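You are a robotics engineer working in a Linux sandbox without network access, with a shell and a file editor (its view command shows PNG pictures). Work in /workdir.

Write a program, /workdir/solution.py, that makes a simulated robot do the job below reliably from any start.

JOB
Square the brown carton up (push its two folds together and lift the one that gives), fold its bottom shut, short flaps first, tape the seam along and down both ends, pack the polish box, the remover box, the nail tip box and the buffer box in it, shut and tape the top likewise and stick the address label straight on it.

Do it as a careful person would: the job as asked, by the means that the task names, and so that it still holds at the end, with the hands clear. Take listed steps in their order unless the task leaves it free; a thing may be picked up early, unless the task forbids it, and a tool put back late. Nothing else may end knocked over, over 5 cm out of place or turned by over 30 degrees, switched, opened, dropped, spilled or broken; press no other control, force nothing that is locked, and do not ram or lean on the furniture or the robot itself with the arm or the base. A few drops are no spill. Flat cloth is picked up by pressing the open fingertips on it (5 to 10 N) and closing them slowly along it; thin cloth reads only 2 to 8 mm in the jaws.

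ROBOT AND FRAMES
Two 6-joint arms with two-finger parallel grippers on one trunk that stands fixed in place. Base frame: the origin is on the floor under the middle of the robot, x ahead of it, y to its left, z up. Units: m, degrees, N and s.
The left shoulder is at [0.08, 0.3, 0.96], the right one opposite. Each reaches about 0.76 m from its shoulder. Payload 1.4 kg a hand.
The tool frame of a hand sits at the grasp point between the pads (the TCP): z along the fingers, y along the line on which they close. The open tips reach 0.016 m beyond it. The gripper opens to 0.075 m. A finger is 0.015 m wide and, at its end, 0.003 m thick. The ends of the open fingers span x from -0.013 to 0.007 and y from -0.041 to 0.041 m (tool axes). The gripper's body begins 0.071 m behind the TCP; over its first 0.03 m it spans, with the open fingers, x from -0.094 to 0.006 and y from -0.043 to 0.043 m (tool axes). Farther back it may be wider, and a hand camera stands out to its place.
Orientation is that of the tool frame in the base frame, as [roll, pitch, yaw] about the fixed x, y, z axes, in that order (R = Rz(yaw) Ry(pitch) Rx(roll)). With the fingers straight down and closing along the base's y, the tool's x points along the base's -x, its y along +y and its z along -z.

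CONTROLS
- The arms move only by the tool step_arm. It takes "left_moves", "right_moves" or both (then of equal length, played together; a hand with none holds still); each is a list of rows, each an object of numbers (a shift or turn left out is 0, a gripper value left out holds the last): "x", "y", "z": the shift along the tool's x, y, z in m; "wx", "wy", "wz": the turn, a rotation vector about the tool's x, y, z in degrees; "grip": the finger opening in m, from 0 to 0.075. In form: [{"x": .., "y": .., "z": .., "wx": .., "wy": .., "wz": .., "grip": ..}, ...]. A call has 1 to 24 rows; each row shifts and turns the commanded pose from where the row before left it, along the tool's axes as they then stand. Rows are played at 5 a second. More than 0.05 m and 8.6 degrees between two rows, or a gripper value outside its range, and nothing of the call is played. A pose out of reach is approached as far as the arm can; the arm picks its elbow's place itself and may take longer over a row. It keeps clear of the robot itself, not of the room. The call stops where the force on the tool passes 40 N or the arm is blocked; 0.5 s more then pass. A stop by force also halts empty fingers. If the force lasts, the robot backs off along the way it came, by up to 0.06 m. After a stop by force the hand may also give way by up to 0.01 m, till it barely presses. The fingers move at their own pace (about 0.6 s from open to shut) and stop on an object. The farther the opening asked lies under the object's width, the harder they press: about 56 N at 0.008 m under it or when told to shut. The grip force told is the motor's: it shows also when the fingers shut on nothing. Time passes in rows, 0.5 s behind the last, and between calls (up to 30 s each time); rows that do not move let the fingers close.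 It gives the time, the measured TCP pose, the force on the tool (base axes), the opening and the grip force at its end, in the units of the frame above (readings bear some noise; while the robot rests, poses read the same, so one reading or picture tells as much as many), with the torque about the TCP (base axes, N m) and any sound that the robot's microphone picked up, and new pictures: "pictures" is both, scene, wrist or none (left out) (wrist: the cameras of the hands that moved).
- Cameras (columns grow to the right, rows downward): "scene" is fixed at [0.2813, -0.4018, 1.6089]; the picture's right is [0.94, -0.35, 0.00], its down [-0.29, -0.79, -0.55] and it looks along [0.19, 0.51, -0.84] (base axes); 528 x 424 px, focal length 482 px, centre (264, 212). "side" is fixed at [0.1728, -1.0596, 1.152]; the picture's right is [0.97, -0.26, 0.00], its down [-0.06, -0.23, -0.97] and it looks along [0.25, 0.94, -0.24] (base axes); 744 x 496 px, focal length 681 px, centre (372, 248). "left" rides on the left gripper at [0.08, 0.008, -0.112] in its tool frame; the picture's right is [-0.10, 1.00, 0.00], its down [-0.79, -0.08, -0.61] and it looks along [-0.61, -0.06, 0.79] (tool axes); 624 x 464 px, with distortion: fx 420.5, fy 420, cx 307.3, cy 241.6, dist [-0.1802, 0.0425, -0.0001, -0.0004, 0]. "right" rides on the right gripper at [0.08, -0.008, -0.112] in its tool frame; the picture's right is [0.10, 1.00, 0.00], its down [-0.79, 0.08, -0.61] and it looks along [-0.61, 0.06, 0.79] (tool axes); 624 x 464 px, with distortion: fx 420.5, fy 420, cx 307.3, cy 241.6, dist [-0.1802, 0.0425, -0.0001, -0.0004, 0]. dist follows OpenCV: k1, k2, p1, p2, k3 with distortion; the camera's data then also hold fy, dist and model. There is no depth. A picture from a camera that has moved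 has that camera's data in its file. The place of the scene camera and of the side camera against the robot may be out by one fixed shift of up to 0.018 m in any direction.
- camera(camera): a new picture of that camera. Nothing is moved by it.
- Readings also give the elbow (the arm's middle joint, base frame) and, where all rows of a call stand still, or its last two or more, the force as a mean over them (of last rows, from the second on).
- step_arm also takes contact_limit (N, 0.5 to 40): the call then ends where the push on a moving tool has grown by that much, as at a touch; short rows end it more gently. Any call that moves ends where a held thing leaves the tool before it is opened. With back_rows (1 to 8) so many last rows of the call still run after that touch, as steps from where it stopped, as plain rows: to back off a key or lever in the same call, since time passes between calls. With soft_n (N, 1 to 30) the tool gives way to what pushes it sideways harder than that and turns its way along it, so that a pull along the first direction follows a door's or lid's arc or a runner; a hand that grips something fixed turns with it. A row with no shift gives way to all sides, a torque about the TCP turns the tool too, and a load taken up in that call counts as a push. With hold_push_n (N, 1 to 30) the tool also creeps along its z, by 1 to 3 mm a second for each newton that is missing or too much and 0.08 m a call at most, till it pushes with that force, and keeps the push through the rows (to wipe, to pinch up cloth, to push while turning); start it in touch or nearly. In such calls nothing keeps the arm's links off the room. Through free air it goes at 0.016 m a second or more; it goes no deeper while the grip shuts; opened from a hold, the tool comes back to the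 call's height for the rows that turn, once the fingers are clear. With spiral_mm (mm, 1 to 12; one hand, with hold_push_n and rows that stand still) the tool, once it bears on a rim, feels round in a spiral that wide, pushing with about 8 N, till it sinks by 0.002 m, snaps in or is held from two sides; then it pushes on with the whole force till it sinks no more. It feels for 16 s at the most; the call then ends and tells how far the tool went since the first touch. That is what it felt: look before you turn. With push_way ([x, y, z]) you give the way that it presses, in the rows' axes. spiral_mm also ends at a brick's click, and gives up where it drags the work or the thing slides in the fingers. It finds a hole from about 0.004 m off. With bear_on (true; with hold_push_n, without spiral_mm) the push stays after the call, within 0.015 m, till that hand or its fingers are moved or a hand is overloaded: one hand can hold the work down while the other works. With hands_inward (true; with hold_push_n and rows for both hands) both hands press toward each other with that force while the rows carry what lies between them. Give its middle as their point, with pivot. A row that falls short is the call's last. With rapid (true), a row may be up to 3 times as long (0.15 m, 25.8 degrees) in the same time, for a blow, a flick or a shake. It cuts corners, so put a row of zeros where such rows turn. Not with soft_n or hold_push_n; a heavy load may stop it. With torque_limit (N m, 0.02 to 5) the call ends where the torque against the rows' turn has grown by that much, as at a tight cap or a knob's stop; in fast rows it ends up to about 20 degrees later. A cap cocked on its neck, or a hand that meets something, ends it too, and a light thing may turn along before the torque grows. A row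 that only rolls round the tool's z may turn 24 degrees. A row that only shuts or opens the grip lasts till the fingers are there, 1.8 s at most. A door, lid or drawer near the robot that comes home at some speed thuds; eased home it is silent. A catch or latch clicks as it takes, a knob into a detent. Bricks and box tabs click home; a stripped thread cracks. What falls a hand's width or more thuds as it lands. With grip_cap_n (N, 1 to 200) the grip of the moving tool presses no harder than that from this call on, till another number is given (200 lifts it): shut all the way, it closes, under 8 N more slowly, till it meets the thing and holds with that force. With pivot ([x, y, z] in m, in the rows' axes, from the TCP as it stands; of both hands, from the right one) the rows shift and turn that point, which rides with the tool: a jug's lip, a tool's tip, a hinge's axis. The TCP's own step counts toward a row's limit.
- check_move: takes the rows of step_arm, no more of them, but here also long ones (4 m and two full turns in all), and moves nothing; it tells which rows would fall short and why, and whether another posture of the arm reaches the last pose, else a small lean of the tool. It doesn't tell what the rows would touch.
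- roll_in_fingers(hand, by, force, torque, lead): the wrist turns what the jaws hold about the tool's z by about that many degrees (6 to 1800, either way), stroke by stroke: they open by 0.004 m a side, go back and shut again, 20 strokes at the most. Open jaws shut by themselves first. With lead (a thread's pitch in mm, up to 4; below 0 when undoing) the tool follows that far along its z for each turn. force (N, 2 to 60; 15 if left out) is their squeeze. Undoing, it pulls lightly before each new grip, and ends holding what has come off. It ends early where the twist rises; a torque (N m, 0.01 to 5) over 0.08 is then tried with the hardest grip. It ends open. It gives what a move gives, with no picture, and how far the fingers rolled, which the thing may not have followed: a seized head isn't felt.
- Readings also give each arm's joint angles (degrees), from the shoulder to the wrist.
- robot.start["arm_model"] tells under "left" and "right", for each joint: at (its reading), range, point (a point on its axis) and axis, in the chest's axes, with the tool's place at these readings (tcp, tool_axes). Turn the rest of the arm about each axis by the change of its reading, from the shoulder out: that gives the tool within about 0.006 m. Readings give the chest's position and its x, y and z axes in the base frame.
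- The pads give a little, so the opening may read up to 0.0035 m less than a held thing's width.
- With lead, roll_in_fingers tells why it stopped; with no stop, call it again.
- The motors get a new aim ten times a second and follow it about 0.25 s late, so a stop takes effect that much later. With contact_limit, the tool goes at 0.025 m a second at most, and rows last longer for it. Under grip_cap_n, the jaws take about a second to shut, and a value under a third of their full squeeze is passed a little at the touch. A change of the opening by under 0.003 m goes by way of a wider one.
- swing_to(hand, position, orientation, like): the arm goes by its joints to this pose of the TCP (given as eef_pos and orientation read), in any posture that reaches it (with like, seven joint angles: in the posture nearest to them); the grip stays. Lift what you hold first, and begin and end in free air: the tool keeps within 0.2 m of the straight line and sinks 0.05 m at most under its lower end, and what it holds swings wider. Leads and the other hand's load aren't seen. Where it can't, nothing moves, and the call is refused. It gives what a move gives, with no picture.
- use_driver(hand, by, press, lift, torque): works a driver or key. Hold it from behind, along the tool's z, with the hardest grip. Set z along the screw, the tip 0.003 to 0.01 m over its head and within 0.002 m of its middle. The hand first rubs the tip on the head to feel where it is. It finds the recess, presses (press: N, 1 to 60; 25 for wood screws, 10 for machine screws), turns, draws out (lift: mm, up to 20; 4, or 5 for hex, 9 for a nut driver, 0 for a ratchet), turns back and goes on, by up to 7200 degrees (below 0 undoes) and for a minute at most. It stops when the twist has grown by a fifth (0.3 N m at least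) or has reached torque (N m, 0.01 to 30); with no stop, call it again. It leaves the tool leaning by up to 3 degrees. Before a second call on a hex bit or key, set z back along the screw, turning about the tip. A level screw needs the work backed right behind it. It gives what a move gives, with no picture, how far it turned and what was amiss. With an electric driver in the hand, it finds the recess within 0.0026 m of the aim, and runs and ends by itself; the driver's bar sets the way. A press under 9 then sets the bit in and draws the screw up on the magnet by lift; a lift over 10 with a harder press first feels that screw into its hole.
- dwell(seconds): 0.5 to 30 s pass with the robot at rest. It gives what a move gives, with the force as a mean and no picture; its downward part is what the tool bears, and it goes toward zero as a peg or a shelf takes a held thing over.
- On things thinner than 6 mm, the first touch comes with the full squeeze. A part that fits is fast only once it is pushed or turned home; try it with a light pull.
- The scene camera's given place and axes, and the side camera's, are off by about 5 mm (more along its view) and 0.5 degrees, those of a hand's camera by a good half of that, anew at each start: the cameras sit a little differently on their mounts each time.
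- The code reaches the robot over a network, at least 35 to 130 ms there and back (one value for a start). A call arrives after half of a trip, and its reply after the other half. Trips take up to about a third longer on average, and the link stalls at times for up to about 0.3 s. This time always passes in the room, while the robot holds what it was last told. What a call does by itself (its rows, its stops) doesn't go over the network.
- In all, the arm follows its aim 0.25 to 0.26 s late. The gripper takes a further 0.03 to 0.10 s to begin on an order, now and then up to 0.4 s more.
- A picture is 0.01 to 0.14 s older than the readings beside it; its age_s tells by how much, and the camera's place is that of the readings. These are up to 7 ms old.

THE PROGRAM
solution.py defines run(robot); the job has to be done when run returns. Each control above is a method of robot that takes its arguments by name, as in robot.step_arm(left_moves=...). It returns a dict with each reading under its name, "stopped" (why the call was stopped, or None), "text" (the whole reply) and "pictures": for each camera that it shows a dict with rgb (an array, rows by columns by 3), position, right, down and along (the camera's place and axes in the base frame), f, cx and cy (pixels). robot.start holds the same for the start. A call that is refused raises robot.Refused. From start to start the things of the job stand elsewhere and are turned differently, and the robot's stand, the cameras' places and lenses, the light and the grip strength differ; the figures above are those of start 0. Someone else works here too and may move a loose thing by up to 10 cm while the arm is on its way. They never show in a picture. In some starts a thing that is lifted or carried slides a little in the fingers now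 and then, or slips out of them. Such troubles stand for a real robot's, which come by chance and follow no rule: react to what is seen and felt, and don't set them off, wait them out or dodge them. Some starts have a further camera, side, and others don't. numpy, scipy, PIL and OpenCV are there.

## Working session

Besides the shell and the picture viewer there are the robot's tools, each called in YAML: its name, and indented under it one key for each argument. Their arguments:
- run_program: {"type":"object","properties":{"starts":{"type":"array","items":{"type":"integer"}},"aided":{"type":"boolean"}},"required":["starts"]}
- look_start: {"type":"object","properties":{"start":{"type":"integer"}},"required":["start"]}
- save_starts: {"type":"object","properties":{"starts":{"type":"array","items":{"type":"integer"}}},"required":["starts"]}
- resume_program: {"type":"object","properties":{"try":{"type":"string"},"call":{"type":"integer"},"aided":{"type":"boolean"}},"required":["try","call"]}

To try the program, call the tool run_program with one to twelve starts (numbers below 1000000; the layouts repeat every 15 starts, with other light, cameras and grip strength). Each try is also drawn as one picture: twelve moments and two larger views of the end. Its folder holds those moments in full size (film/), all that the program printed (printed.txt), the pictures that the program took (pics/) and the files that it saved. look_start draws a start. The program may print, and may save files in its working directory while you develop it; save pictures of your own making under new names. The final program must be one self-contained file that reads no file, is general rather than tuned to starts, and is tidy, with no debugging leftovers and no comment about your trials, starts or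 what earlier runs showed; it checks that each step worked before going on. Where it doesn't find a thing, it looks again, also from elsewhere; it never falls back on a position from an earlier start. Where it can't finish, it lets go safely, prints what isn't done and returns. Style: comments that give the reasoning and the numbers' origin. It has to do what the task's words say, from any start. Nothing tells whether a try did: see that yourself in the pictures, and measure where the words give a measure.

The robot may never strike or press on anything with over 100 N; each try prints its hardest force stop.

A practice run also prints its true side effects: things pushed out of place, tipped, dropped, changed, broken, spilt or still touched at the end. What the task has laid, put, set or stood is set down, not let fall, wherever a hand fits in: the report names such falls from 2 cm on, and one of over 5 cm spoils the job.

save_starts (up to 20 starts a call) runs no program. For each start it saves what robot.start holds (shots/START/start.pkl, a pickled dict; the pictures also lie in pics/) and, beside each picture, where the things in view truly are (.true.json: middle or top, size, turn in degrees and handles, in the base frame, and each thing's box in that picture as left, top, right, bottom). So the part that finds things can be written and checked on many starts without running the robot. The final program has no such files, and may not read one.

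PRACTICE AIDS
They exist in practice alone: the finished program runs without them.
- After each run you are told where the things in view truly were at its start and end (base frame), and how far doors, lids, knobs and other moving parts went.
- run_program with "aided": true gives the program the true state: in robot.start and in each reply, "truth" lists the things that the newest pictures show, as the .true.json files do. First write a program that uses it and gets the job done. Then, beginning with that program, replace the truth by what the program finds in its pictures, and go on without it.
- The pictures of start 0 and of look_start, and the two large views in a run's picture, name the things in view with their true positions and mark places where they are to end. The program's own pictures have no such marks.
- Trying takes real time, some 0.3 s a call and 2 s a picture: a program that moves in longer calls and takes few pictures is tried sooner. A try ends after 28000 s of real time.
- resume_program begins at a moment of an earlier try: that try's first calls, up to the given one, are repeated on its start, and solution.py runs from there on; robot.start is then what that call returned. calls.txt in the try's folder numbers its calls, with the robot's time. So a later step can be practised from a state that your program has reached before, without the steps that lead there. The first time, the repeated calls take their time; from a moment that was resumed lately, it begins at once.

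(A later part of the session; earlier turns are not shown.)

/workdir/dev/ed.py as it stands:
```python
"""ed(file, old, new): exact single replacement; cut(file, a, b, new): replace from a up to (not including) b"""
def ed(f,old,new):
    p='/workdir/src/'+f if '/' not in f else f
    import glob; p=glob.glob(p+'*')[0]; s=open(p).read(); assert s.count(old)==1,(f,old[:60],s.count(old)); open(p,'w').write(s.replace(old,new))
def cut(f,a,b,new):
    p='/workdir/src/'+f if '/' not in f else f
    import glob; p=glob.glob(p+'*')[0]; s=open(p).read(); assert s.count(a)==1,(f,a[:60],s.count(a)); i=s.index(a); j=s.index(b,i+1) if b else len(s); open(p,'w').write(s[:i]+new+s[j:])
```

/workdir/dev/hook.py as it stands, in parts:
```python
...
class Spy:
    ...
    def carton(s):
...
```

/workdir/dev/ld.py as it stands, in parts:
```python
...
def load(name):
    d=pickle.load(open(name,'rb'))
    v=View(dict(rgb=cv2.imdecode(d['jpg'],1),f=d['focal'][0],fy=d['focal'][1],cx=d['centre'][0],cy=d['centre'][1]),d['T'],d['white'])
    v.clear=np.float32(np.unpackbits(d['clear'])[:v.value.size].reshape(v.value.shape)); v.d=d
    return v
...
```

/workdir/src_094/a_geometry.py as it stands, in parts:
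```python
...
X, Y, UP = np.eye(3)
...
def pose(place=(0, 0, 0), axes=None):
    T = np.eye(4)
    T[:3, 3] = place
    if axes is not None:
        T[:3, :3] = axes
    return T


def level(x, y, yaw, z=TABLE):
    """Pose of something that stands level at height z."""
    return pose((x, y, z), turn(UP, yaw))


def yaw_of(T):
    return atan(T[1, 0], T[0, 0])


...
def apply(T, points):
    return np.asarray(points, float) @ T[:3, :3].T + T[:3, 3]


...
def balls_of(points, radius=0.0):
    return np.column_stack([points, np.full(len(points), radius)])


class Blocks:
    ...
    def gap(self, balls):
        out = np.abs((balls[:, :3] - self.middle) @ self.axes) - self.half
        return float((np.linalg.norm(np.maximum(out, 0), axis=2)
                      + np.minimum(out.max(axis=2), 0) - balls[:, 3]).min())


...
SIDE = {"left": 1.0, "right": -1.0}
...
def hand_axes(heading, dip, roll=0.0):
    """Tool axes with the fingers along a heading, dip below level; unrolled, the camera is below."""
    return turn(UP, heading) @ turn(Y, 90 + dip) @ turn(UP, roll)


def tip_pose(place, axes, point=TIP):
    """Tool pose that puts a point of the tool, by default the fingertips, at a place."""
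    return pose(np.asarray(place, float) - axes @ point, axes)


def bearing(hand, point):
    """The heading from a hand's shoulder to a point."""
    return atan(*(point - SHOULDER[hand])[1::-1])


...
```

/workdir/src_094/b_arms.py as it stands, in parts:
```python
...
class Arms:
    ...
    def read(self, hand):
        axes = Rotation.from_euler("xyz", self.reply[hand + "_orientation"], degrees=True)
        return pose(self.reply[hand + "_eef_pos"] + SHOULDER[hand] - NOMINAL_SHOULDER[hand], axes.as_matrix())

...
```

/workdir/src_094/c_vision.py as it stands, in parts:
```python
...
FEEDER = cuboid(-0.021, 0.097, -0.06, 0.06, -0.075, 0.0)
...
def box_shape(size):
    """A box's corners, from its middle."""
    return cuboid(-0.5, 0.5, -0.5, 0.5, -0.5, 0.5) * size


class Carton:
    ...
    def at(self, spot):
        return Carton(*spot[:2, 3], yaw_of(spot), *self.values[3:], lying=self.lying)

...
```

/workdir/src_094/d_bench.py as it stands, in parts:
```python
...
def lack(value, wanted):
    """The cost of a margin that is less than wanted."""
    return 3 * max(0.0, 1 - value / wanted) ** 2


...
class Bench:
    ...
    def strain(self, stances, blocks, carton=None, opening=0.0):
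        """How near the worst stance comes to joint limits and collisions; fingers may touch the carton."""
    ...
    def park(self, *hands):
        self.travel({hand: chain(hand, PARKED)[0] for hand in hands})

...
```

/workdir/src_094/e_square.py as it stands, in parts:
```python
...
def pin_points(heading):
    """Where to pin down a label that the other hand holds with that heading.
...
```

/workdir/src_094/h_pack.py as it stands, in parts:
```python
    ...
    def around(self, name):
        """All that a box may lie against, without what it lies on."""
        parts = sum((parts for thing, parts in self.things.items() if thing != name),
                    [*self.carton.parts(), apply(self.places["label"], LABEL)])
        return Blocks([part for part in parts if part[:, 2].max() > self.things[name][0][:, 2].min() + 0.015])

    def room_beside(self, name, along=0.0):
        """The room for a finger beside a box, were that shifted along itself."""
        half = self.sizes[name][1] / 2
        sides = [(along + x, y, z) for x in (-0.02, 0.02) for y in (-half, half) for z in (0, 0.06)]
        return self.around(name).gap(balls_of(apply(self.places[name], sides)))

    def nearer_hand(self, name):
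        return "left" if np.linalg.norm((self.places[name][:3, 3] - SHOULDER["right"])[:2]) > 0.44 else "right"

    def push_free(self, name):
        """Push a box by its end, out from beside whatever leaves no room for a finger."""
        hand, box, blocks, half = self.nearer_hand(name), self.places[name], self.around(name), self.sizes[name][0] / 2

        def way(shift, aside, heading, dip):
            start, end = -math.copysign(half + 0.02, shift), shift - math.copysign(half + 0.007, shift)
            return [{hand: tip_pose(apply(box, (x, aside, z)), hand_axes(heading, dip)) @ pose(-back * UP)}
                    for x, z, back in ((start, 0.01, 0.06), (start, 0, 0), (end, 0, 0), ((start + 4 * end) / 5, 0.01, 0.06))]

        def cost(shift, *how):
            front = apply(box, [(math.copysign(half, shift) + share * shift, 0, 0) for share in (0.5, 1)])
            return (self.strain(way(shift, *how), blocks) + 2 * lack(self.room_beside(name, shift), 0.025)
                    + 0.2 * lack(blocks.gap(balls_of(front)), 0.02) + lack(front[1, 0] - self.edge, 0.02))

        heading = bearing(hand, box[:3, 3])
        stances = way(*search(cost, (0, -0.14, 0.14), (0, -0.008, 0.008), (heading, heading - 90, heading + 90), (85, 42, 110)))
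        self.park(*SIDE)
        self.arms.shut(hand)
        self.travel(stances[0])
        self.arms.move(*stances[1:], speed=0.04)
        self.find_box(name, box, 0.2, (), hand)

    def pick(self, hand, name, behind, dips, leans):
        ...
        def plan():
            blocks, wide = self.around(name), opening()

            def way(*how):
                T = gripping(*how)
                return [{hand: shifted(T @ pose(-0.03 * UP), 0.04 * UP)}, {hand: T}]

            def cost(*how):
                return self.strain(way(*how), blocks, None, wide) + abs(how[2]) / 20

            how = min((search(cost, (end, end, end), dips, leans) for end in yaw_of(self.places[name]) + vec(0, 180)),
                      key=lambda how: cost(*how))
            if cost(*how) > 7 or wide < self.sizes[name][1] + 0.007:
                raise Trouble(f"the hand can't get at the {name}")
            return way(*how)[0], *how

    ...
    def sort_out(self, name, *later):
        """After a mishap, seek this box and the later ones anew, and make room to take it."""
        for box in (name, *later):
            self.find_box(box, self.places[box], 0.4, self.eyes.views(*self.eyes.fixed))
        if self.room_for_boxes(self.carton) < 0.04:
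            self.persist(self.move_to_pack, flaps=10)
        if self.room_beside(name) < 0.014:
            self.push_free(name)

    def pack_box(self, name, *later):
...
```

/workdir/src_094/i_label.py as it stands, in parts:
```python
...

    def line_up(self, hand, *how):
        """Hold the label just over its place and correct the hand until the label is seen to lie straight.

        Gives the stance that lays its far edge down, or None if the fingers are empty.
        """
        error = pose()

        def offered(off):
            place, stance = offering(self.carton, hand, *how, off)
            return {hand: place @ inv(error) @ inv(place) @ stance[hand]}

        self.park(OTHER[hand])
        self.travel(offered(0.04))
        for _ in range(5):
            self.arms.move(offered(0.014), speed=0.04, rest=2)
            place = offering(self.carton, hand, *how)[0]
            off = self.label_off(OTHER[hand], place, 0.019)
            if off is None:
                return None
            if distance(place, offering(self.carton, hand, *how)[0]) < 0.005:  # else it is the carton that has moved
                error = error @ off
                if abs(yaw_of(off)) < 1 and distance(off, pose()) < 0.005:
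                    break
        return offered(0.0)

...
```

```bash
cd /workdir; sed -n '/== pack/,$p' runs/094_start234/log.txt | grep -v -E "search|m0\.[0-7]|m-0" | sed 's/<[a-z_]*:[0-9]*//; s/ p-90.*//; s/ t[0-9]* / /' | cut -c1-170 | sed -n '28,105p'
```

```text
   fit127 seek:1106 pink m1.00 0.433 -0.029 -12.4 0.0s true ([0.436, -0.029, 0.757], -13.0)
#280 follow:873 R[.411 -.028 .831] e[-3 0 2] F[0 0 0] w75 
#281 pick:2136 R[.408 -.025 .761] e[-3 -1 2] F[-1 0 0] w75 
#282 pick:2139 R[.408 -.025 .76 ] e[-3 -1 1] F[2 1 1] w50 
#283 pick:2147 R[.408 -.024 .806] e[-3 0 -3] F[0 0 -2] w50 
#284 follow:873 R[.407 -.193 .949] e[-3 -1 -3] F[2 0 -1] w50 | C[.433 -.233 .79 ] y-3
   fit133 fit_carton:970 card m0.84 0.430 -0.239 -3.5 0.1s true C[ 0.433 -0.233  0.79 ] y-3
#286 follow:872 L[.43 .188 1.068] e[0 1 0] F[-3 1 -2] w65 
#287 follow:873 L[.348 -.052 .985] e[0 2 -1] F[2 -1 1] w74 
   fit134 fit_carton:970 card m0.85 0.431 -0.231 -2.8 0.2s true C[ 0.433 -0.233  0.79 ] y-3
#290 follow:873 L[.37 .359 1.105] e[-1 2 -1] F[0 -1 1] w74 
#291 follow:873 R[.407 -.193 .949] e[-4 -1 -2] F[1 0 -2] w50 
#292 follow:873 R[.408 -.194 .95 ] e[-3 -1 -1] F[-2 0 -2] w50 
#293 set_down:2154 R[.389 -.192 .773] e[-7 0 5] F[0 0 7] w50 | C[.433 -.233 .79 ] y-3
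#294 set_down:2159 R[.388 -.192 .773] e[-8 0 5] F[2 2 8] w65 | C[.433 -.233 .79 ] y-3
#295 set_down:2160 R[.409 -.193 .95 ] e[-2 0 -1] F[2 1 0] w65 | C[.433 -.233 .79 ] y-3
#296 follow:872 L[.428 .18 1.065] e[0 2 0] F[-1 1 -1] w74 R[.377 -.3 .971] e[-1 0 -1] F[2 -1 1] w65 | C[.433 -.233 .79 ] y-3
#297 follow:873 L[.337 -.055 .98 ] e[0 2 0] F[0 -1 0] w74 R[.332 -.388 .986] e[0 -2 0] F[0 0 0] w75 | C[.433 -.233 .79 ] y-3
   fit135 fit_carton:970 card m0.90 0.431 -0.230 -2.7 8.8 7.2 2.6 -3.8 0.4s true C[ 0.433 -0.233  0.79 ] y-3
#301 follow:873 R[.359 -.364 1.106] e[-2 -2 -2] F[-1 0 -1] w75 | C[.433 -.233 .79 ] y-3
#302 follow:873 L[.46 .161 .837] e[0 1 0] F[-1 0 0] w74 | C[.433 -.233 .79 ] y-3
   fit136 seek:1106 teal m1.00 0.466 0.161 28.6 0.0s true ([0.469, 0.162, 0.765], 28.0)
   fit137 seek:1106 teal m1.00 0.466 0.161 28.6 0.0s true ([0.469, 0.162, 0.765], 28.0)
   fit138 seek:1106 teal m1.00 0.466 0.161 28.6 0.0s true ([0.469, 0.162, 0.765], 28.0)
   fit139 seek:1106 teal m1.00 0.466 0.161 28.6 0.0s true ([0.469, 0.162, 0.765], 28.0)
#304 follow:873 L[.46 .161 .837] e[0 1 0] F[0 0 0] w74 
#305 pick:2136 L[.466 .162 .769] e[0 1 0] F[-1 0 2] w74 
#306 pick:2139 L[.467 .162 .769] e[1 2 0] F[-1 2 0] w37 
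#307 pick:2147 L[.467 .162 .819] e[0 2 0] F[2 -1 0] w18 STOP stopped in row 3 (left hand): the held thing left the tool; the commanded pose is now the 
TROUBLE pick:2147 stopped in row 3 (left hand): the held thing left the tool; the commanded pose is now the measured o
#308 back_off:912 L[.467 .162 .819] e[0 0 0] F[0 -1 0] w39 R[.359 -.364 1.106] e[0 0 0] F[0 1 0] w75 
#309 back_off:916 L[.451 .153 .899] e[0 0 -1] F[0 0 -1] w39 R[.33 -.359 1.182] e[0 0 0] F[-1 0 -1] w75 
#310 follow:873 R[.34 -.262 .953] e[-1 0 1] F[0 0 0] w75 | C[.433 -.233 .79 ] y-3
   fit143 fit_carton:970 card m0.90 0.430 -0.235 -3.2 9.2 3.8 2.6 -2.6 0.3s true C[ 0.433 -0.233  0.79 ] y-3
   fit144 seek:1106 teal m0.82 0.448 0.170 46.5 0.0s true ([0.461, 0.161, 0.765], 31.0)
   fit145 seek:1106 teal m0.89 0.441 0.166 55.7 0.0s true ([0.461, 0.161, 0.765], 31.0)
   fit146 seek:1106 teal m0.82 0.448 0.170 46.5 0.0s true ([0.461, 0.161, 0.765], 31.0)
   fit147 seek:1106 teal m0.89 0.441 0.166 55.7 0.0s true ([0.461, 0.161, 0.765], 31.0)
   fit148 seek:1106 teal m0.81 0.429 0.113 45.4 0.0s true ([0.461, 0.161, 0.765], 31.0)
   fit149 seek:1106 teal m0.84 0.421 0.110 56.6 0.0s true ([0.461, 0.161, 0.765], 31.0)
   fit159 seek:1106 purple m0.82 0.575 0.062 41.2 0.0s true ([0.617, 0.147, 0.757], 28.0)
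#317 follow:872 L[.472 .168 .932] e[0 0 1] F[-3 2 0] w39 | C[.433 -.233 .79 ] y-3
#318 follow:873 L[.496 .195 .969] e[0 0 0] F[1 -1 1] w75 
   fit160 seek:1106 purple m1.00 0.617 0.148 28.9 0.0s true ([0.617, 0.147, 0.757], 28.0)
   fit161 seek:1106 purple m1.00 0.617 0.148 28.4 0.0s true ([0.617, 0.147, 0.757], 28.0)
#322 follow:873 L[.462 .241 .982] e[0 0 -1] F[0 0 0] w75 
   fit172 seek:1106 yellow m1.00 0.576 0.221 28.6 0.0s true ([0.578, 0.22, 0.759], 28.0)
   fit173 seek:1106 yellow m1.00 0.576 0.221 28.8 0.0s true ([0.578, 0.22, 0.759], 28.0)
#324 follow:873 L[.335 -.055 .982] e[-1 -1 0] F[-1 1 0] w75 R[.333 -.392 .986] e[1 0 0] F[0 1 -1] w75 | C[.433 -.233 .79 ] y-3
   fit180 fit_carton:970 card m0.90 0.432 -0.231 -3.0 9.2 8.0 2.9 -1.8 0.4s true C[ 0.433 -0.233  0.79 ] y-3
#328 follow:873 R[.361 -.363 1.106] e[0 0 -1] F[0 0 -1] w75 | C[.433 -.233 .79 ] y-3
#329 follow:873 L[.435 .157 .837] e[-1 -1 0] F[1 -1 0] w75 | C[.433 -.233 .79 ] y-3
   fit181 seek:1106 teal m1.00 0.460 0.161 31.6 0.0s true ([0.461, 0.161, 0.765], 31.0)
   fit182 seek:1106 teal m1.00 0.460 0.161 31.6 0.0s true ([0.461, 0.161, 0.765], 31.0)
   fit183 seek:1106 teal m1.00 0.460 0.161 31.6 0.0s true ([0.461, 0.161, 0.765], 31.0)
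   fit184 seek:1106 teal m1.00 0.460 0.161 31.6 0.0s true ([0.461, 0.161, 0.765], 31.0)
#331 follow:873 L[.453 .155 .838] e[1 0 0] F[-1 1 0] w75 
   fit188 seek:1106 teal m1.00 0.459 0.160 30.9 0.0s true ([0.461, 0.161, 0.765], 31.0)
   fit189 seek:1106 teal m1.00 0.459 0.160 31.0 0.0s true ([0.461, 0.161, 0.765], 31.0)
   fit190 seek:1106 teal m1.00 0.459 0.160 30.9 0.0s true ([0.461, 0.161, 0.765], 31.0)
   fit191 seek:1106 teal m1.00 0.459 0.160 31.0 0.0s true ([0.461, 0.161, 0.765], 31.0)
#333 follow:873 L[.453 .155 .838] e[1 0 0] F[-1 0 -1] w75 
#334 pick:2136 L[.459 .16 .77 ] e[1 0 1] F[0 0 0] w75 
#335 pick:2139 L[.459 .16 .769] e[0 0 0] F[-1 0 0] w37 
#336 pick:2147 L[.459 .16 .818] e[-1 0 -1] F[1 -1 -2] w37 
#337 follow:873 L[.434 -.025 .814] e[3 8 1] F[0 1 0] w19 | C[.433 -.233 .79 ] y-3
TROUBLE follow:873 stopped in row 11 (left hand): the held thing left the tool; the commanded pose is now the measured 
#338 back_off:912 L[.435 -.025 .815] e[1 0 0] F[0 0 0] w41 R[.361 -.362 1.107] e[0 0 0] F[1 0 2] w75 
#339 back_off:916 L[.416 -.021 .895] e[0 1 -1] F[0 -1 -1] w41 R[.332 -.356 1.183] e[1 1 0] F[-1 0 -2] w75 
#340 follow:873 R[.341 -.263 .953] e[0 -1 1] F[0 0 2] w75 | C[.433 -.233 .79 ] y-3
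   fit195 fit_carton:970 card m0.88 0.430 -0.234 -3.0 9.2 3.5 2.6 -1.8 0.3s true C[ 0.433 -0.233  0.79 ] y-3
#345 follow:872 L[.411 .094 .946] e[2 0 -1] F[2 -1 1] w41 
#346 follow:873 L[.37 .193 .99 ] e[1 1 0] F[2 -1 1] w75 
   fit201 seek:1106 teal m1.00 0.447 0.041 -1.2 0.0s true ([0.449, 0.037, 0.763], 2.0)
   fit203 seek:1106 teal m1.00 0.447 0.041 -1.2 0.0s true ([0.449, 0.037, 0.763], 2.0)
   fit205 seek:1106 teal m0.85 0.438 0.054 -5.5 0.0s true ([0.449, 0.037, 0.763], 2.0)
   fit212 seek:1106 purple m0.84 0.596 0.127 41.1 0.0s true ([0.617, 0.147, 0.757], 28.0)
   fit213 seek:1106 purple m0.85 0.595 0.126 40.8 0.0s true ([0.617, 0.147, 0.757], 28.0)
```

```bash
cd /workdir; sed -n '/^#346 /,$p' runs/094_start234/log.txt | grep -v -E "search|m0\.[0-8]|m-0|purple|yellow" | awk '/fit/{if(f)next; f=1} !/fit/{f=0} {print}' | sed 's/<[a-z_]*:[0-9]*//; s/ p-90.*//; s/ t[0-9]* / /' | cut -c1-160 | grep -v "follow.*w7[45]" | head -60; sed -n '/def find_box/,/def find_label/p' src/d_bench.py; grep -n -A4 "^BOXES" src/c_vision.py
```

```text
   fit201 seek:1106 teal m1.00 0.447 0.041 -1.2 0.0s true ([0.449, 0.037, 0.763], 2.0)
   fit236 fit_carton:970 card m0.91 0.432 -0.231 -2.8 9.2 7.2 3.0 -2.9 0.4s true C[ 0.433 -0.233  0.79 ] y-3
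   fit237 seek:1106 teal m1.00 0.451 0.034 2.5 0.0s true ([0.449, 0.037, 0.763], 2.0)
#364 pick:2136 L[.452 .034 .765] e[0 0 2] F[0 0 0] w75 | C[.433 -.233 .79 ] y-3
#365 pick:2139 L[.452 .035 .764] e[0 1 1] F[0 -1 0] w37 
#366 pick:2147 L[.453 .035 .813] e[1 1 -1] F[0 0 -2] w37 
#367 follow:873 L[.432 -.033 .815] e[0 1 1] F[-1 1 -1] w37 
#368 set_down:2154 L[.432 -.034 .764] e[0 1 1] F[-1 1 0] w37 
#369 set_down:2159 L[.432 -.034 .764] e[0 1 1] F[0 0 0] w52 
#370 set_down:2160 L[.432 -.033 .812] e[0 1 -1] F[2 -1 -1] w52 
#371 follow:873 L[.371 .359 1.105] e[0 1 0] F[0 1 0] w52 | C[.433 -.233 .79 ] y-3
   fit244 seek:1106 teal m1.00 0.427 -0.031 -11.9 0.0s true ([0.431, -0.031, 0.759], -13.0)
#375 pick:2136 R[.407 -.027 .764] e[1 -1 1] F[0 0 0] w75 | C[.433 -.233 .79 ] y-3
#376 pick:2139 R[.407 -.026 .764] e[1 0 1] F[3 2 3] w37 
#377 pick:2147 R[.407 -.026 .813] e[1 0 0] F[4 3 -2] w38 
#378 follow:873 R[.408 -.267 .955] e[0 -1 0] F[1 0 0] w37 | C[.433 -.233 .79 ] y-3
#380 follow:873 R[.408 -.267 .955] e[0 -1 0] F[1 0 0] w37 
#381 set_down:2154 R[.395 -.261 .816] e[1 4 44] F[-1 0 5] w37 | C[.428 -.235 .79 ] y-5
TROUBLE set_down:2154 stopped in row 20 (right hand): the force on the tool passed its limit at 48 N (the readings are fro
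#382 back_off:912 L[.372 .359 1.106] e[0 0 0] F[0 -1 0] w74 R[.395 -.261 .816] e[0 0 0] F[-1 0 6] w37 
#383 back_off:916 L[.341 .353 1.181] e[0 0 -1] F[0 0 2] w74 R[.395 -.262 .842] e[0 -1 -5] F[0 1 -3] w37 | C[.428 -.235 .79 ] y-6
#384 follow:873 R[.404 -.027 .813] e[-2 -1 -1] F[-1 -1 4] w37 | C[.428 -.235 .79 ] y-5
#385 lower_loads:2452 R[.391 -.028 .777] e[-14 -2 13] F[3 -2 22] w37 
#386 lower_loads:2454 R[.402 -.028 .759] e[-4 -2 -5] F[1 0 0] w52 
#387 lower_loads:2455 R[.407 -.028 .806] e[-3 -1 -7] F[3 1 0] w52 
#388 follow:872 R[.405 -.114 .949] e[0 0 -5] F[1 1 0] w52 | C[.428 -.235 .79 ] y-5
   fit252 fit_carton:970 card m0.91 0.425 -0.237 -5.0 9.8 3.2 2.1 -2.9 0.3s true C[ 0.428 -0.235  0.79 ] y-5
#407 follow:873 L[.433 -.136 .942] e[-1 0 1] F[0 2 -1] w50 R[.415 -.35 .939] e[-1 -1 -2] F[0 -1 0] w50 | C[.428 -.235 .79 ] y-5
#411 carry_by_short_flaps:1627 L[.433 -.134 .883] e[-2 -1 2] F[-1 1 0] w50 R[.416 -.347 .879] e[0 -2 -2] F[-1 0 0] w50 | C[.428 -.235 .79 ] y-5
#412 pinch:1613 L[.434 -.135 .883] e[0 -2 2] F[2 -1 0] w2 R[.416 -.347 .879] e[0 -1 -2] F[-1 0 0] w3 | C[.43 -.237 .79 ] y-7
#413 carry_by_short_flaps:1629 L[.398 -.142 .892] e[9 -2 11] F[-2 2 6] w2 R[.392 -.354 .889] e[11 -1 7] F[-4 0 11] w3 | C[.386 -.245 .802] y-4 p-80 r-0 w88 fB90
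#414 move_to_pack:2198 L[.4 -.141 .895] e[11 -1 14] F[0 0 0] w30 R[.383 -.354 .88 ] e[2 0 -1] F[0 0 1] w30 | C[.378 -.246 .79 ] y-5
#415 move_to_pack:2199 L[.384 -.132 .925] e[-12 1 -15] F[-1 2 0] w30 R[.383 -.355 .927] e[1 -1 -3] F[0 0 -2] w30 
#416 follow:872 L[.312 -.087 .977] e[-11 1 -15] F[0 2 -2] w30 R[.326 -.394 .995] e[1 -1 -2] F[-1 0 -1] w30 
#418 travel:867 L[.294 -.071 .984] e[1 0 0] F[-1 2 -1] w75 
#430 travel:867 R[.419 -.027 .835] e[1 0 0] F[-2 -1 0] w75 
#437 pick:2136 R[.412 -.028 .764] e[-1 1 1] F[0 0 0] w75 
#438 pick:2139 R[.413 -.027 .763] e[0 2 0] F[1 0 1] w37 
#439 pick:2147 R[.413 -.027 .811] e[0 2 -3] F[0 -1 -2] w37 
#440 follow:873 R[.352 -.279 .956] e[2 1 0] F[1 0 0] w37 | C[.378 -.246 .79 ] y-5
#442 follow:873 R[.352 -.278 .955] e[2 2 0] F[2 0 -1] w37 
#443 set_down:2154 R[.335 -.278 .774] e[-2 1 3] F[1 2 4] w37 | C[.378 -.246 .79 ] y-5
#444 set_down:2159 R[.334 -.278 .774] e[-2 1 3] F[1 1 4] w52 | C[.378 -.246 .79 ] y-5
#445 set_down:2160 R[.351 -.278 .955] e[1 2 1] F[1 0 0] w52 | C[.378 -.246 .79 ] y-5
#455 pick:2136 L[.616 .143 .753] e[0 -2 0] F[0 0 1] w75 
#456 pick:2139 L[.617 .142 .752] e[0 -2 -1] F[5 -2 0] w47 
#457 pick:2147 L[.617 .142 .8 ] e[-1 -2 -4] F[-1 0 0] w47 
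#458 follow:873 L[.389 -.047 .796] e[-1 0 -2] F[1 -2 -1] w47 | C[.377 -.246 .79 ] y-5
#459 set_down:2154 L[.39 -.048 .749] e[-1 -1 1] F[0 0 0] w47 
#460 set_down:2159 L[.39 -.048 .748] e[0 -1 0] F[-1 1 -1] w62 
#461 set_down:2160 L[.389 -.047 .796] e[0 -1 -1] F[0 0 0] w62 
#462 follow:873 L[.373 .356 1.104] e[2 -2 -1] F[0 0 0] w62 | C[.378 -.246 .79 ] y-5
#466 pick:2136 R[.371 -.043 .748] e[0 1 1] F[0 1 1] w75 
#467 pick:2139 R[.37 -.043 .746] e[0 1 -1] F[3 2 0] w47 
#468 pick:2147 R[.371 -.043 .796] e[0 0 -2] F[-1 -1 0] w47 
#469 follow:873 R[.352 -.279 .94 ] e[-1 1 0] F[1 0 0] w47 
   fit367 fit_carton:970 card m0.90 0.370 -0.247 -1.3 0.1s true C[ 0.377 -0.246  0.79 ] y-5
#471 follow:873 R[.352 -.279 .94 ] e[-1 1 0] F[1 0 1] w47 
#472 set_down:2154 R[.336 -.273 .838] e[-1 5 45] F[0 0 4] w47 STOP stopped in row 15 (right hand): the force on the tool passed its limit at 56 N (the readin 
TROUBLE set_down:2154 stopped in row 15 (right hand): the force on the tool passed its limit at 56 N (the readings are fro
    def find_box(self, name, guess, reach, views, hand="left"):
        """After a slip it may also lie on its side, on another box or on the feeder."""
        colour, flat = BOXES[name]
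        lies = (flat, 0.0), ((flat[0], flat[2], flat[1]), 0.0), (flat, 0.027), (flat, np.ptp(FEEDER[:, 2]))
        floor = BOARD if Blocks(self.things["green board"]).gap(balls_of([(*guess[:2, 3], TABLE)])) < 0 else TABLE
        forms = [(levelled(guess, floor + raised + size[2] / 2), [box_shape(size)]) for size, raised in lies]
        self.places[name], index = self.seek(hand, colour, forms, reach, views)
        self.sizes[name] = lies[index][0]
        self.things[name] = [apply(self.places[name], box_shape(self.sizes[name]))]

    def find_label(self, guess, views):
241:BOXES = {"polish box": ("pink", (0.098, 0.05, 0.034)), "remover box": ("teal", (0.096, 0.038, 0.038)),
242-         "nail tip box": ("purple", (0.078, 0.048, 0.022)), "buffer box": ("yellow", (0.076, 0.05, 0.027))}
243-
244-# The label's frame is at its middle, with x from its free end into the feeder that it lies on.
245-LABEL = cuboid(-0.045, 0.045, -0.03, 0.03, 0.0, 0.0005)
```

```bash
cd /workdir; sed -n '/^#430 /,/^#455 /p' runs/094_start234/log.txt | grep -v -E "search|m0\.[0-8]|m-0|purple" | sed 's/<[a-z_]*:[0-9]*//; s/ t[0-9]* / /' | cut -c1-200 | uniq -f2 | tail -22; ls runs/094_start234/ | grep -E "view(37[0-9]|38[0-9]|44[0-9]|47[0-9])"; python3 - <<'E'
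import pickle,cv2,numpy as np,glob
fs=[f for n in (379,441,448,449,450,470) for f in glob.glob('/workdir/runs/094_start234/view%d_*.pkl'%n)]
ims=[]
for f in fs:
    d=pickle.load(open(f,'rb')); t=d['truth'].get('remover box'); print(f[-20:],t['centre'],t.get('size'),t['n'])
    ims.append(cv2.resize(cv2.imdecode(d['jpg'],1)[...,::-1],(520,400)))
while len(ims)<6: ims.append(ims[0]*0)
cv2.imwrite('/workdir/v/a.png',np.vstack([np.hstack(ims[:3]),np.hstack(ims[3:6])]))
E
```

```text
#430 travel:867 R[.419 -.027 .835] e[1 0 0] F[-2 -1 0] w75 
#432 follow:873 R[.353 -.086 .983] e[1 2 0] F[2 1 1] w75 | C[.378 -.246 .79 ] y-5 p-90 r0 w88 bB90 fB90 lB90 bT-1 fT0 lT-0 rT1 
#434 follow:873 R[.319 -.009 .972] e[0 1 0] F[1 1 0] w75 
#436 follow:873 R[.415 -.027 .834] e[0 1 1] F[0 0 1] w75 | C[.378 -.246 .79 ] y-5 p-90 r-0 w88 bB90 fB90 lB90 rB90 bT-1 fT0 lT-0 
#437 pick:2136 R[.412 -.028 .764] e[-1 1 1] F[0 0 0] w75 
#438 pick:2139 R[.413 -.027 .763] e[0 2 0] F[1 0 1] w37 
#439 pick:2147 R[.413 -.027 .811] e[0 2 -3] F[0 -1 -2] w37 
#440 follow:873 R[.352 -.279 .956] e[2 1 0] F[1 0 0] w37 | C[.378 -.246 .79 ] y-5 p-90 r-0 w88 bB90 fB90 rB90 bT-1 fT0 lT-0 rT1 
#442 follow:873 R[.352 -.278 .955] e[2 2 0] F[2 0 -1] w37 
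#443 set_down:2154 R[.335 -.278 .774] e[-2 1 3] F[1 2 4] w37 | C[.378 -.246 .79 ] y-5 p-90 r0 w88 bB90 fB90 lB90 rB90 bT-1 fT0 rT1 
#444 set_down:2159 R[.334 -.278 .774] e[-2 1 3] F[1 1 4] w52 | C[.378 -.246 .79 ] y-5 p-90 r0 w88 bB90 fB90 lB90 rB90 bT-2 fT0 rT1 
#445 set_down:2160 R[.351 -.278 .955] e[1 2 1] F[1 0 0] w52 | C[.378 -.246 .79 ] y-5 p-90 r-0 w88 bB90 fB90 rB90 bT-2 fT0 lT-0 rT1 
#446 follow:872 L[.411 .147 1.06 ] e[1 -1 0] F[-1 1 -1] w75 R[.311 -.348 .972] e[2 1 0] F[1 0 0] w52 | C[.378 -.246 .79 ] y-5 p-90 r-0 w88 bB90 fB90 rB90 bT-1 fT0 lT-0 rT1 
#447 follow:873 L[.288 -.064 .988] e[-1 -1 0] F[0 -1 1] w75 R[.274 -.392 .981] e[2 2 0] F[0 0 0] w75 | C[.378 -.246 .79 ] y-5 p-90 r-0 w88 bB90 lB90 rB90 bT-1 fT0 lT-0 rT1 
#451 follow:873 R[.362 -.362 1.107] e[1 1 -1] F[0 0 0] w75 | C[.377 -.246 .79 ] y-5 p-90 r0 w88 bB90 fB90 lB90 bT-1 fT0 lT-0 rT1 
#452 follow:873 L[.602 .14 .818] e[-1 -1 -1] F[-1 1 0] w75 | C[.378 -.246 .79 ] y-5 p-90 r-0 w88 rB90 bT-1 fT0 lT-0 rT1 
#454 follow:873 L[.602 .14 .818] e[-1 -1 -1] F[-2 1 0] w75 
#455 pick:2136 L[.616 .143 .753] e[0 -2 0] F[0 0 1] w75 
view373_right.pkl
view379_scene.pkl
view441_scene.pkl
view448_left.pkl
view449_right.pkl
view470_scene.pkl
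34/view379_scene.pkl [0.423, -0.268, 0.93] [0.096, 0.038, 0.038] 379
34/view441_scene.pkl [0.335, -0.276, 0.981] [0.096, 0.038, 0.038] 441
234/view448_left.pkl [0.327, -0.264, 0.794] [0.096, 0.038, 0.038] 448
34/view449_right.pkl [0.327, -0.264, 0.794] [0.096, 0.038, 0.038] 449
34/view450_scene.pkl [0.327, -0.264, 0.794] [0.096, 0.038, 0.038] 450
34/view470_scene.pkl [0.327, -0.264, 0.794] [0.096, 0.038, 0.038] 470
```

View /workdir/v/a.png

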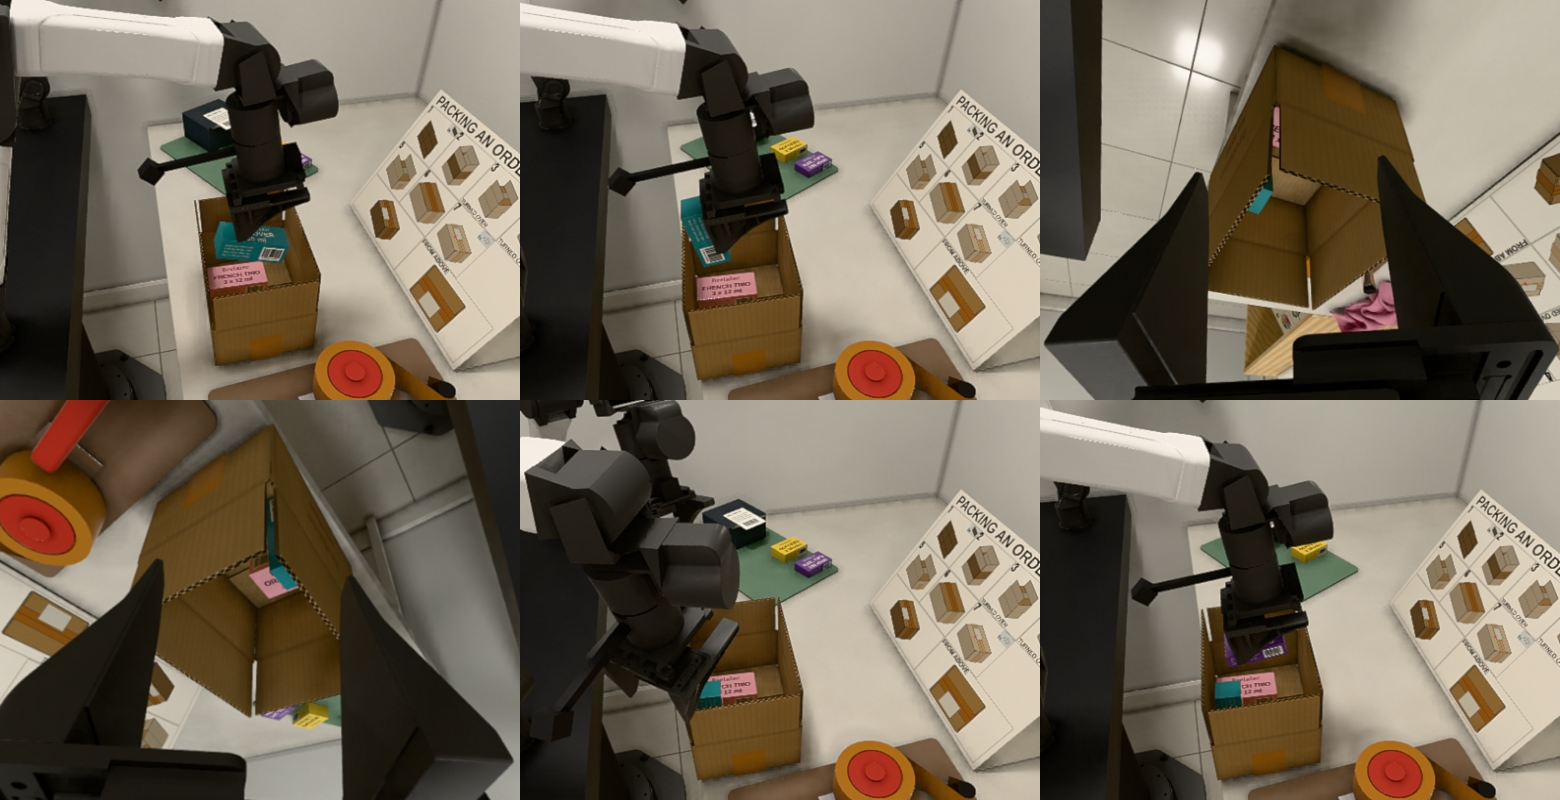

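```bash
cd /workdir; sed -n '/    def refine/,/    def find_gun/p' src/d_bench.py; cat dev/x31.py; sed -n '/def close_in/,/^    def [a-z_]*(self.*):$/p' src/*.py | head -30
```

```text
    def refine(views, colour, parts, spot):
        """The level pose near spot at which the parts best cover a colour, and how well all of them show."""
        def placed(x):
            return level(*x, spot[2, 3])

        fit = Fit(views, colour, lambda x: [apply(placed(x), part) for part in parts],
                  [*spot[:2, 3], yaw_of(spot)], (0.02, 0.02, 15))
        spot = placed(fit.values)
        seen = min(max(view.sample(view.clear, apply(spot, part)[None]).mean() for view in views) for part in parts)
        return spot, fit.match * min(1.0, 0.1 + 1.5 * seen)

    def find_board(self, views, guess):
        """The green board, and on it the four boxes and the label's feeder."""
        board, views = self.seek("left", "green", [(guess, [GREEN_BOARD])], 0.3, views[:1], 0.2)[0], []
        for heading in (-35, 35, 0, -50, 50):
            views = views[-1:] + self.look_at(board[:3, 3], {"left": heading}, 105, 0.44, 26)
            board = self.seek("left", "green", [(board, [GREEN_BOARD])], 0.2, views, 0.66)[0]
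            if len(views) < 2:
                continue
            self.things["green board"] = [apply(board, GREEN_BOARD)]
            self.find_wall(views + self.eyes.views("scene"))
            for name in BOXES:
                self.find_box(name, board, 0.3, views)
            if np.median([apply(inv(board), self.places[name][:3, 3])[0] for name in BOXES]) > 0:
                board = board @ level(0, 0, 180, 0)  # the feeder is on the half without the boxes
            if self.find_label(board @ pose(LABEL_ON_BOARD), views):
                return
        raise Trouble("the label was not found")

    def find_box(self, name, guess, reach, views, hand="left"):
        """After a slip it may also lie on its side, on another box or on the feeder."""
        colour, flat = BOXES[name]
        lies = (flat, 0.0), ((flat[0], flat[2], flat[1]), 0.0), (flat, 0.027), (flat, np.ptp(FEEDER[:, 2]))
        floor = BOARD if Blocks(self.things["green board"]).gap(balls_of([(*guess[:2, 3], TABLE)])) < 0 else TABLE
        forms = [(levelled(guess, floor + raised + size[2] / 2), [box_shape(size)]) for size, raised in lies]
        self.places[name], index = self.seek(hand, colour, forms, reach, views)
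        self.sizes[name] = lies[index][0]
        self.things[name] = [apply(self.places[name], box_shape(self.sizes[name]))]

    def find_label(self, guess, views):
        """Seek the label round a pose; tells whether it was seen."""
        # Only the board and the dark feeder set it off; the table is white too.
        framed = [view.within(view.patch(view.colour("green")[0] + (view.value < 0.25))) for view in views]
        rough = locate(framed, "white", np.ptp(LABEL, axis=0)[:2], guess[:3, 3], 0.12, yaw_of(guess) + np.arange(-40, 41, 5))
        label, match = self.refine(framed, "white", [LABEL], guess if rough is None else rough)
        beside = apply(label, [[(x, y, 0) for x in np.linspace(0, 0.08, 9)] for y in (-0.045, 0.045)])
        shades = np.concatenate([view.sample(view.value, beside)[view.sample(view.clear, beside) > 0.9] for view in views])
        seen = match > 0.6 and np.sum(shades < 0.55) > 0.7 * len(shades)
        if seen:
            self.places["label"], self.things["feeder"] = label, [apply(label, FEEDER)]
        return seen

    def find_gun(self, guess, reach, views=()):
"""replay find_box's first look on saved views with the new code"""
exec(open('/workdir/dev/ld.py').read())
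import collections
R=collections.defaultdict(list)
class Stop(Exception): pass
class B(Bench):
    def __init__(s): s.q=[]; s.places={}; s.sizes={n:z for n,(_,z) in BOXES.items()}
    def look_at(s,*a,**k): raise Stop
    def refine(s,*a):
        r=Bench.refine(*a); s.q.append((*r,np.ptp(a[2][0],axis=0)[2]+(a[3][2,3]>.775))); return r
col={v[0]:k for k,v in BOXES.items()}
for d in sorted(sum((glob.glob('/workdir/runs/%s*'%a) for a in sys.argv[1:]),[])):
    last={}; done=set()
    for l in open(d+'/log.txt'):
        m=re.search(r'fit(\d+) (\w+):\d+<(\w+):\d+ (\w+) m(\S+) (\S+) (\S+) (\S+) .*true \(\[(\S+), (\S+), (\S+)\], (\S+)\)',l)
        if m and m.group(2)=='seek' and m.group(4) in col:
            ma,x,y,w,tx,ty,tz,tw=map(float,m.groups()[4:]); c=m.group(4); name=col[c]; h=BOXES[name][1][2]
            f=pickle.load(open(d+'/fit%03d.pkl'%int(m.group(1)),'rb'))
            if (c,*f['views']) in done: continue
            done.add((c,*f['views'])); vs=[load(d+'/'+v) for v in f['views']]
            b=B(); onb=abs(tz-BOARD-h/2)<.002
            b.things={'green board':[cuboid(-5,5,-5,5,TABLE-.01,BOARD)+(0 if onb else 50)]}
            guess=last.get(c,level(tx+.05,ty-.06,tw+50))
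            try: b.find_box(name,guess,.2,vs); e=1000*np.hypot(*(b.places[name][:2,3]-(tx,ty)))
            except Stop: e=np.nan
            last[c]=level(tx+.002,ty-.002,tw+1)
            R[c].append((max(r[1] for r in b.q if abs(r[2]-h)<1e-6),max([r[1] for r in b.q if abs(r[2]-h)>1e-6],default=0),e,(b.sizes[name][2]!=h)+2*(name in b.places and b.places[name][2,3]>.775),d[14:].replace('_start','/')+':'+m.group(1)))
for c,r in R.items():
    a=np.array([x[:4] for x in r],float); print(c,len(r),'flat m',np.percentile(a[:,0],(10,50)).round(2),'side',np.percentile(a[:,1],(50,90,100)).round(2),'err',np.nanpercentile(a[:,2],(50,90,100)).round(1),'again',np.isnan(a[:,2]).sum())
    print('   ',' '.join('%s(flat%.2f side%.2f e%.0f %d)'%(x[4],*x[:4]) for x in r if x[3] or x[1]>x[0] or x[2]>9))
    def close_in(self, name, plan, find, grip):
        """Travel to the stance that plan() gives first, until the thing is seen from there where expected."""
        for _ in range(5):
            stance, *chosen = plan()
            self.travel(stance, grip)
            before = self.places[name]
            find(before, 0.16, self.eyes.views(*stance))
            if distance(before, self.places[name]) < 0.015:
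                self.travel(stance, grip)  # it may have taken a look from elsewhere
                return chosen
        raise Trouble(f"the {name} does not keep still")

    def plan_swing(self, gun, hold):
```

```bash
cd /workdir; sed -n '/    def seek/,/    def refine/p' src/d_bench.py; cat > /tmp/e.py <<'E'
exec(open('/workdir/dev/ed.py').read())
ed('d_','''"""After a slip it may also lie on its side, on another box or on the feeder."""''','''"""After a slip it may also lie on its side, on another box or on the feeder, or stand on its end."""''')
ed('d_','''(flat, np.ptp(FEEDER[:, 2]))
''','''(flat, np.ptp(FEEDER[:, 2])), (flat[::-1], 0.0)
''')
ed('i_','''    def line_up(self, hand, *how):''','''    def line_up(self, hand, *how):''')
ed('i_','''        error = pose()

        def offered''','''        # Pinned down ahead of a finger at its side, that end of the label creeps some 0.003 toward the hand.
        creep = level(0, 0, math.copysign(3, how[0]) * (len(pin_points(how[0])) - 1), 0)
        error = pose()

        def offered''')
ed('i_','''                error = error @ off
                if abs(yaw_of(off)) < 1 and''','''                error = error @ off @ creep
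                if abs(yaw_of(off @ creep)) < 1 and''')
E
python3 /tmp/e.py; python3 dev/build.py final; (time python3 dev/x31.py 094_start234 094_start208 091_start20[69]) 2>&1 | cut -c1-900
```

```text
    def seek(self, hand, colour, forms, reach, views, match=0.86):
        """A thing's level pose, within reach of a guess, and which of its forms it has.

        A form is a guessed pose and a list of parts, the first of them a cuboid round the origin.
        It is sought in the given views, then in that hand's from one place after another, asking ever less.
        """
        near = forms[0][0][:3, 3]
        for attempt, (heading, aside) in enumerate(((0, 0), (0, 0), (-45, 0), (45, 0), (20, 0.15), (-20, -0.15), (10, 0))):
            if attempt or not views:
                views = self.look_at(near + aside * Y, {hand: bearing(hand, near) + heading}, 100, 0.4, 22)
            found = []
            for index, (guess, parts) in enumerate(forms):
                rough = locate(views, colour, np.ptp(parts[0], axis=0)[:2], guess[:3, 3], reach + 0.02 * attempt, range(-90, 90, 5))
                for start in [guess] + [rough @ level(0, 0, end, 0) for end in (0, 180)[:len(parts)] if rough is not None]:
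                    spot, quality = self.refine(views, colour, parts, start)
                    # In doubt it is in the guessed place, and has the first form.
                    found.append((quality + 0.03 * (distance(spot, guess) < 0.01) - 0.12 * (index > 0), quality, spot, index))
            _, quality, spot, index = max(found, key=lambda each: each[0])
            if quality > match - 0.05 * attempt:
                return spot, index
            near = (spot if quality > 0.3 else forms[0][0])[:3, 3]
        raise Trouble(f"nothing {colour} of the right size was found")

    @staticmethod
    def refine(views, colour, parts, spot):
pink 19 flat m [0. 1.] side [0.61 0.9  0.92] err [3.1 5.  7.5] again 5
    
teal 32 flat m [0.32 0.98] side [0.7 1.  1. ] err [ 2.7  4.9 20.4] again 8
    091/209:133(flat0.64 side0.79 enan 0) 094/234:144(flat0.89 side0.83 e20 0) 094/234:253(flat0.02 side0.23 enan 0) 094/234:257(flat0.51 side1.00 e2 3) 094/234:265(flat0.80 side1.00 e2 3) 094/234:303(flat0.76 side1.00 e4 3) 094/234:311(flat0.56 side0.71 enan 0) 094/234:319(flat0.82 side1.00 e2 3) 094/234:327(flat0.41 side1.00 e3 3) 094/234:335(flat0.42 side0.83 enan 0) 094/234:343(flat0.82 side1.00 e1 3)
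purple 46 flat m [0.   0.99] side [0.61 0.78 0.88] err [2.6 4.1 5.7] again 16
    091/209:149(flat0.52 side0.61 enan 0) 094/234:273(flat0.77 side0.88 enan 0)
yellow 27 flat m [0.   0.89] side [0.71 0.88 1.  ] err [ 3.6 13.7 14.1] again 7
    091/206:149(flat0.40 side0.40 enan 0) 091/209:165(flat1.00 side1.00 e8 0) 094/234:381(flat0.89 side0.88 e14 0) 094/234:411(flat0.89 side0.88 e13 0) 094/234:441(flat0.89 side0.89 e14 0) 094/234:471(flat0.88 side0.88 e14 0) 094/234:501(flat0.89 side0.88 e13 0) 094/234:531(flat0.89 side0.87 e13 0)

real	1m37.333s
user	1m37.644s
sys	0m0.805s
```

```bash
cd /workdir; cat > /tmp/e.py <<'E'
exec(open('/workdir/dev/ed.py').read())
cut('h_','''    def push_free(self, name):''','''        heading = bearing(hand, box[:3, 3])''','''    def stands_on_end(self, name):
        return self.sizes[name][2] > self.sizes[name][0]

    def push_free(self, name):
        """Push a box by its end, out from beside whatever leaves no room for a finger.

        One that stands on its end is pushed near its top instead, just past its balance, to lay it flat.
        """
        hand, box, blocks, half = self.nearer_hand(name), self.places[name], self.around(name), self.sizes[name][0] / 2
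        high = self.stands_on_end(name) * (self.sizes[name][2] / 2 - 0.013)

        def way(shift, aside, heading, dip):
            shift = math.copysign(0.04, shift) if high else shift
            start, end = -math.copysign(half + 0.02, shift), shift - math.copysign(half + 0.007, shift)
            return [{hand: tip_pose(apply(box, (x, aside, high + z)), hand_axes(heading, dip)) @ pose(-back * UP)}
                    for x, z, back in ((start, 0.01, 0.06), (start, 0, 0), (end, 0, 0), ((start + 4 * end) / 5, 0.01, 0.06))]

        def cost(shift, *how):
            shift = math.copysign(0.1, shift) if high else shift
            front = apply(box, [(math.copysign(half, shift) + share * shift, 0, -high) for share in (0.5, 1)])
            return (self.strain(way(shift, *how), blocks) + 2 * lack(self.room_beside(name, shift), 0.025)
                    + (2 if high else 0.2) * lack(blocks.gap(balls_of(front)), 0.02) + lack(front[1, 0] - self.edge, 0.02))

''')
ed('h_','''if cost(*how) > 7 or wide < self.sizes[name][1] + 0.007:''','''if cost(*how) > 7 or wide < self.sizes[name][1] + 0.007 or self.stands_on_end(name):''')
ed('h_','''        if self.room_beside(name) < 0.014:''','''        if self.room_beside(name) < 0.014 or self.stands_on_end(name):''')
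E
python3 /tmp/e.py; cat > /tmp/x.py <<'E'
def prep(job):
    job.carton=job.carton.at(level(.428,-.235,-5)); del job.things['polish box']
    n='remover box'; job.places[n]=level(.427,-.031,-12,.759); job.things[n]=[apply(job.places[n],box_shape(job.sizes[n]))]
    a=job.arms; a.reply=SPY.robot.start; a.aim={h:a.read(h) for h in SIDE}
    job.park('right'); job.sort_out(n)
    job.pack_box(n); job.things.pop(n)
E
cat dev/build.py | head -30; python3 dev/build.py 'prep(job)' runs/094_start234/state_stand_upright.txt extra=/tmp/x.py; sed -n 385,389p runs/094_start234/calls.txt; grep "^#387" runs/094_start234/log.txt | cut -c1-80
```

```text
#!/usr/bin/env python3
"""build.py 'step;step' [state file] [snap=name:cam,..] [extra=file]  |  build.py final"""
import sys,glob,py_compile
src="".join(open(f).read() for f in sorted(glob.glob('/workdir/src/*.py')))
if sys.argv[1]=='final': src=''.join(l for l in src.splitlines(True) if not l.rstrip().endswith('# DEV'))
else:
    state,snap,extra=None,[],''
    for a in sys.argv[2:]:
        if a.startswith('snap='): snap=[tuple(x.split(':')) for x in a[5:].split(',')]
        elif a.startswith('extra='): extra=open(a[6:]).read()
        else: n,state=open(a).read().split('\n'); print('resume at call',n)
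    src+=open('/workdir/dev/hook.py').read()+extra+"\nSTEPS=%r\nSNAP=%r\nSTATE=%r\n"%(sys.argv[1].split(';'),snap,state)
open('/workdir/solution.py','w').write(src); py_compile.compile('/workdir/solution.py',doraise=True)
import os; os.system("python3 /workdir/dev/lint.py")
resume at call 250
385 746.6 s step_arm
386 747.9 s step_arm
387 749.5 s step_arm
388 752.1 s step_arm
389 754.4 s step_arm
#387 t750 lower_loads:2455<pack_box:2237 R[.407 -.028 .806] e[-3 -1 -7] F[3 1 0]
```

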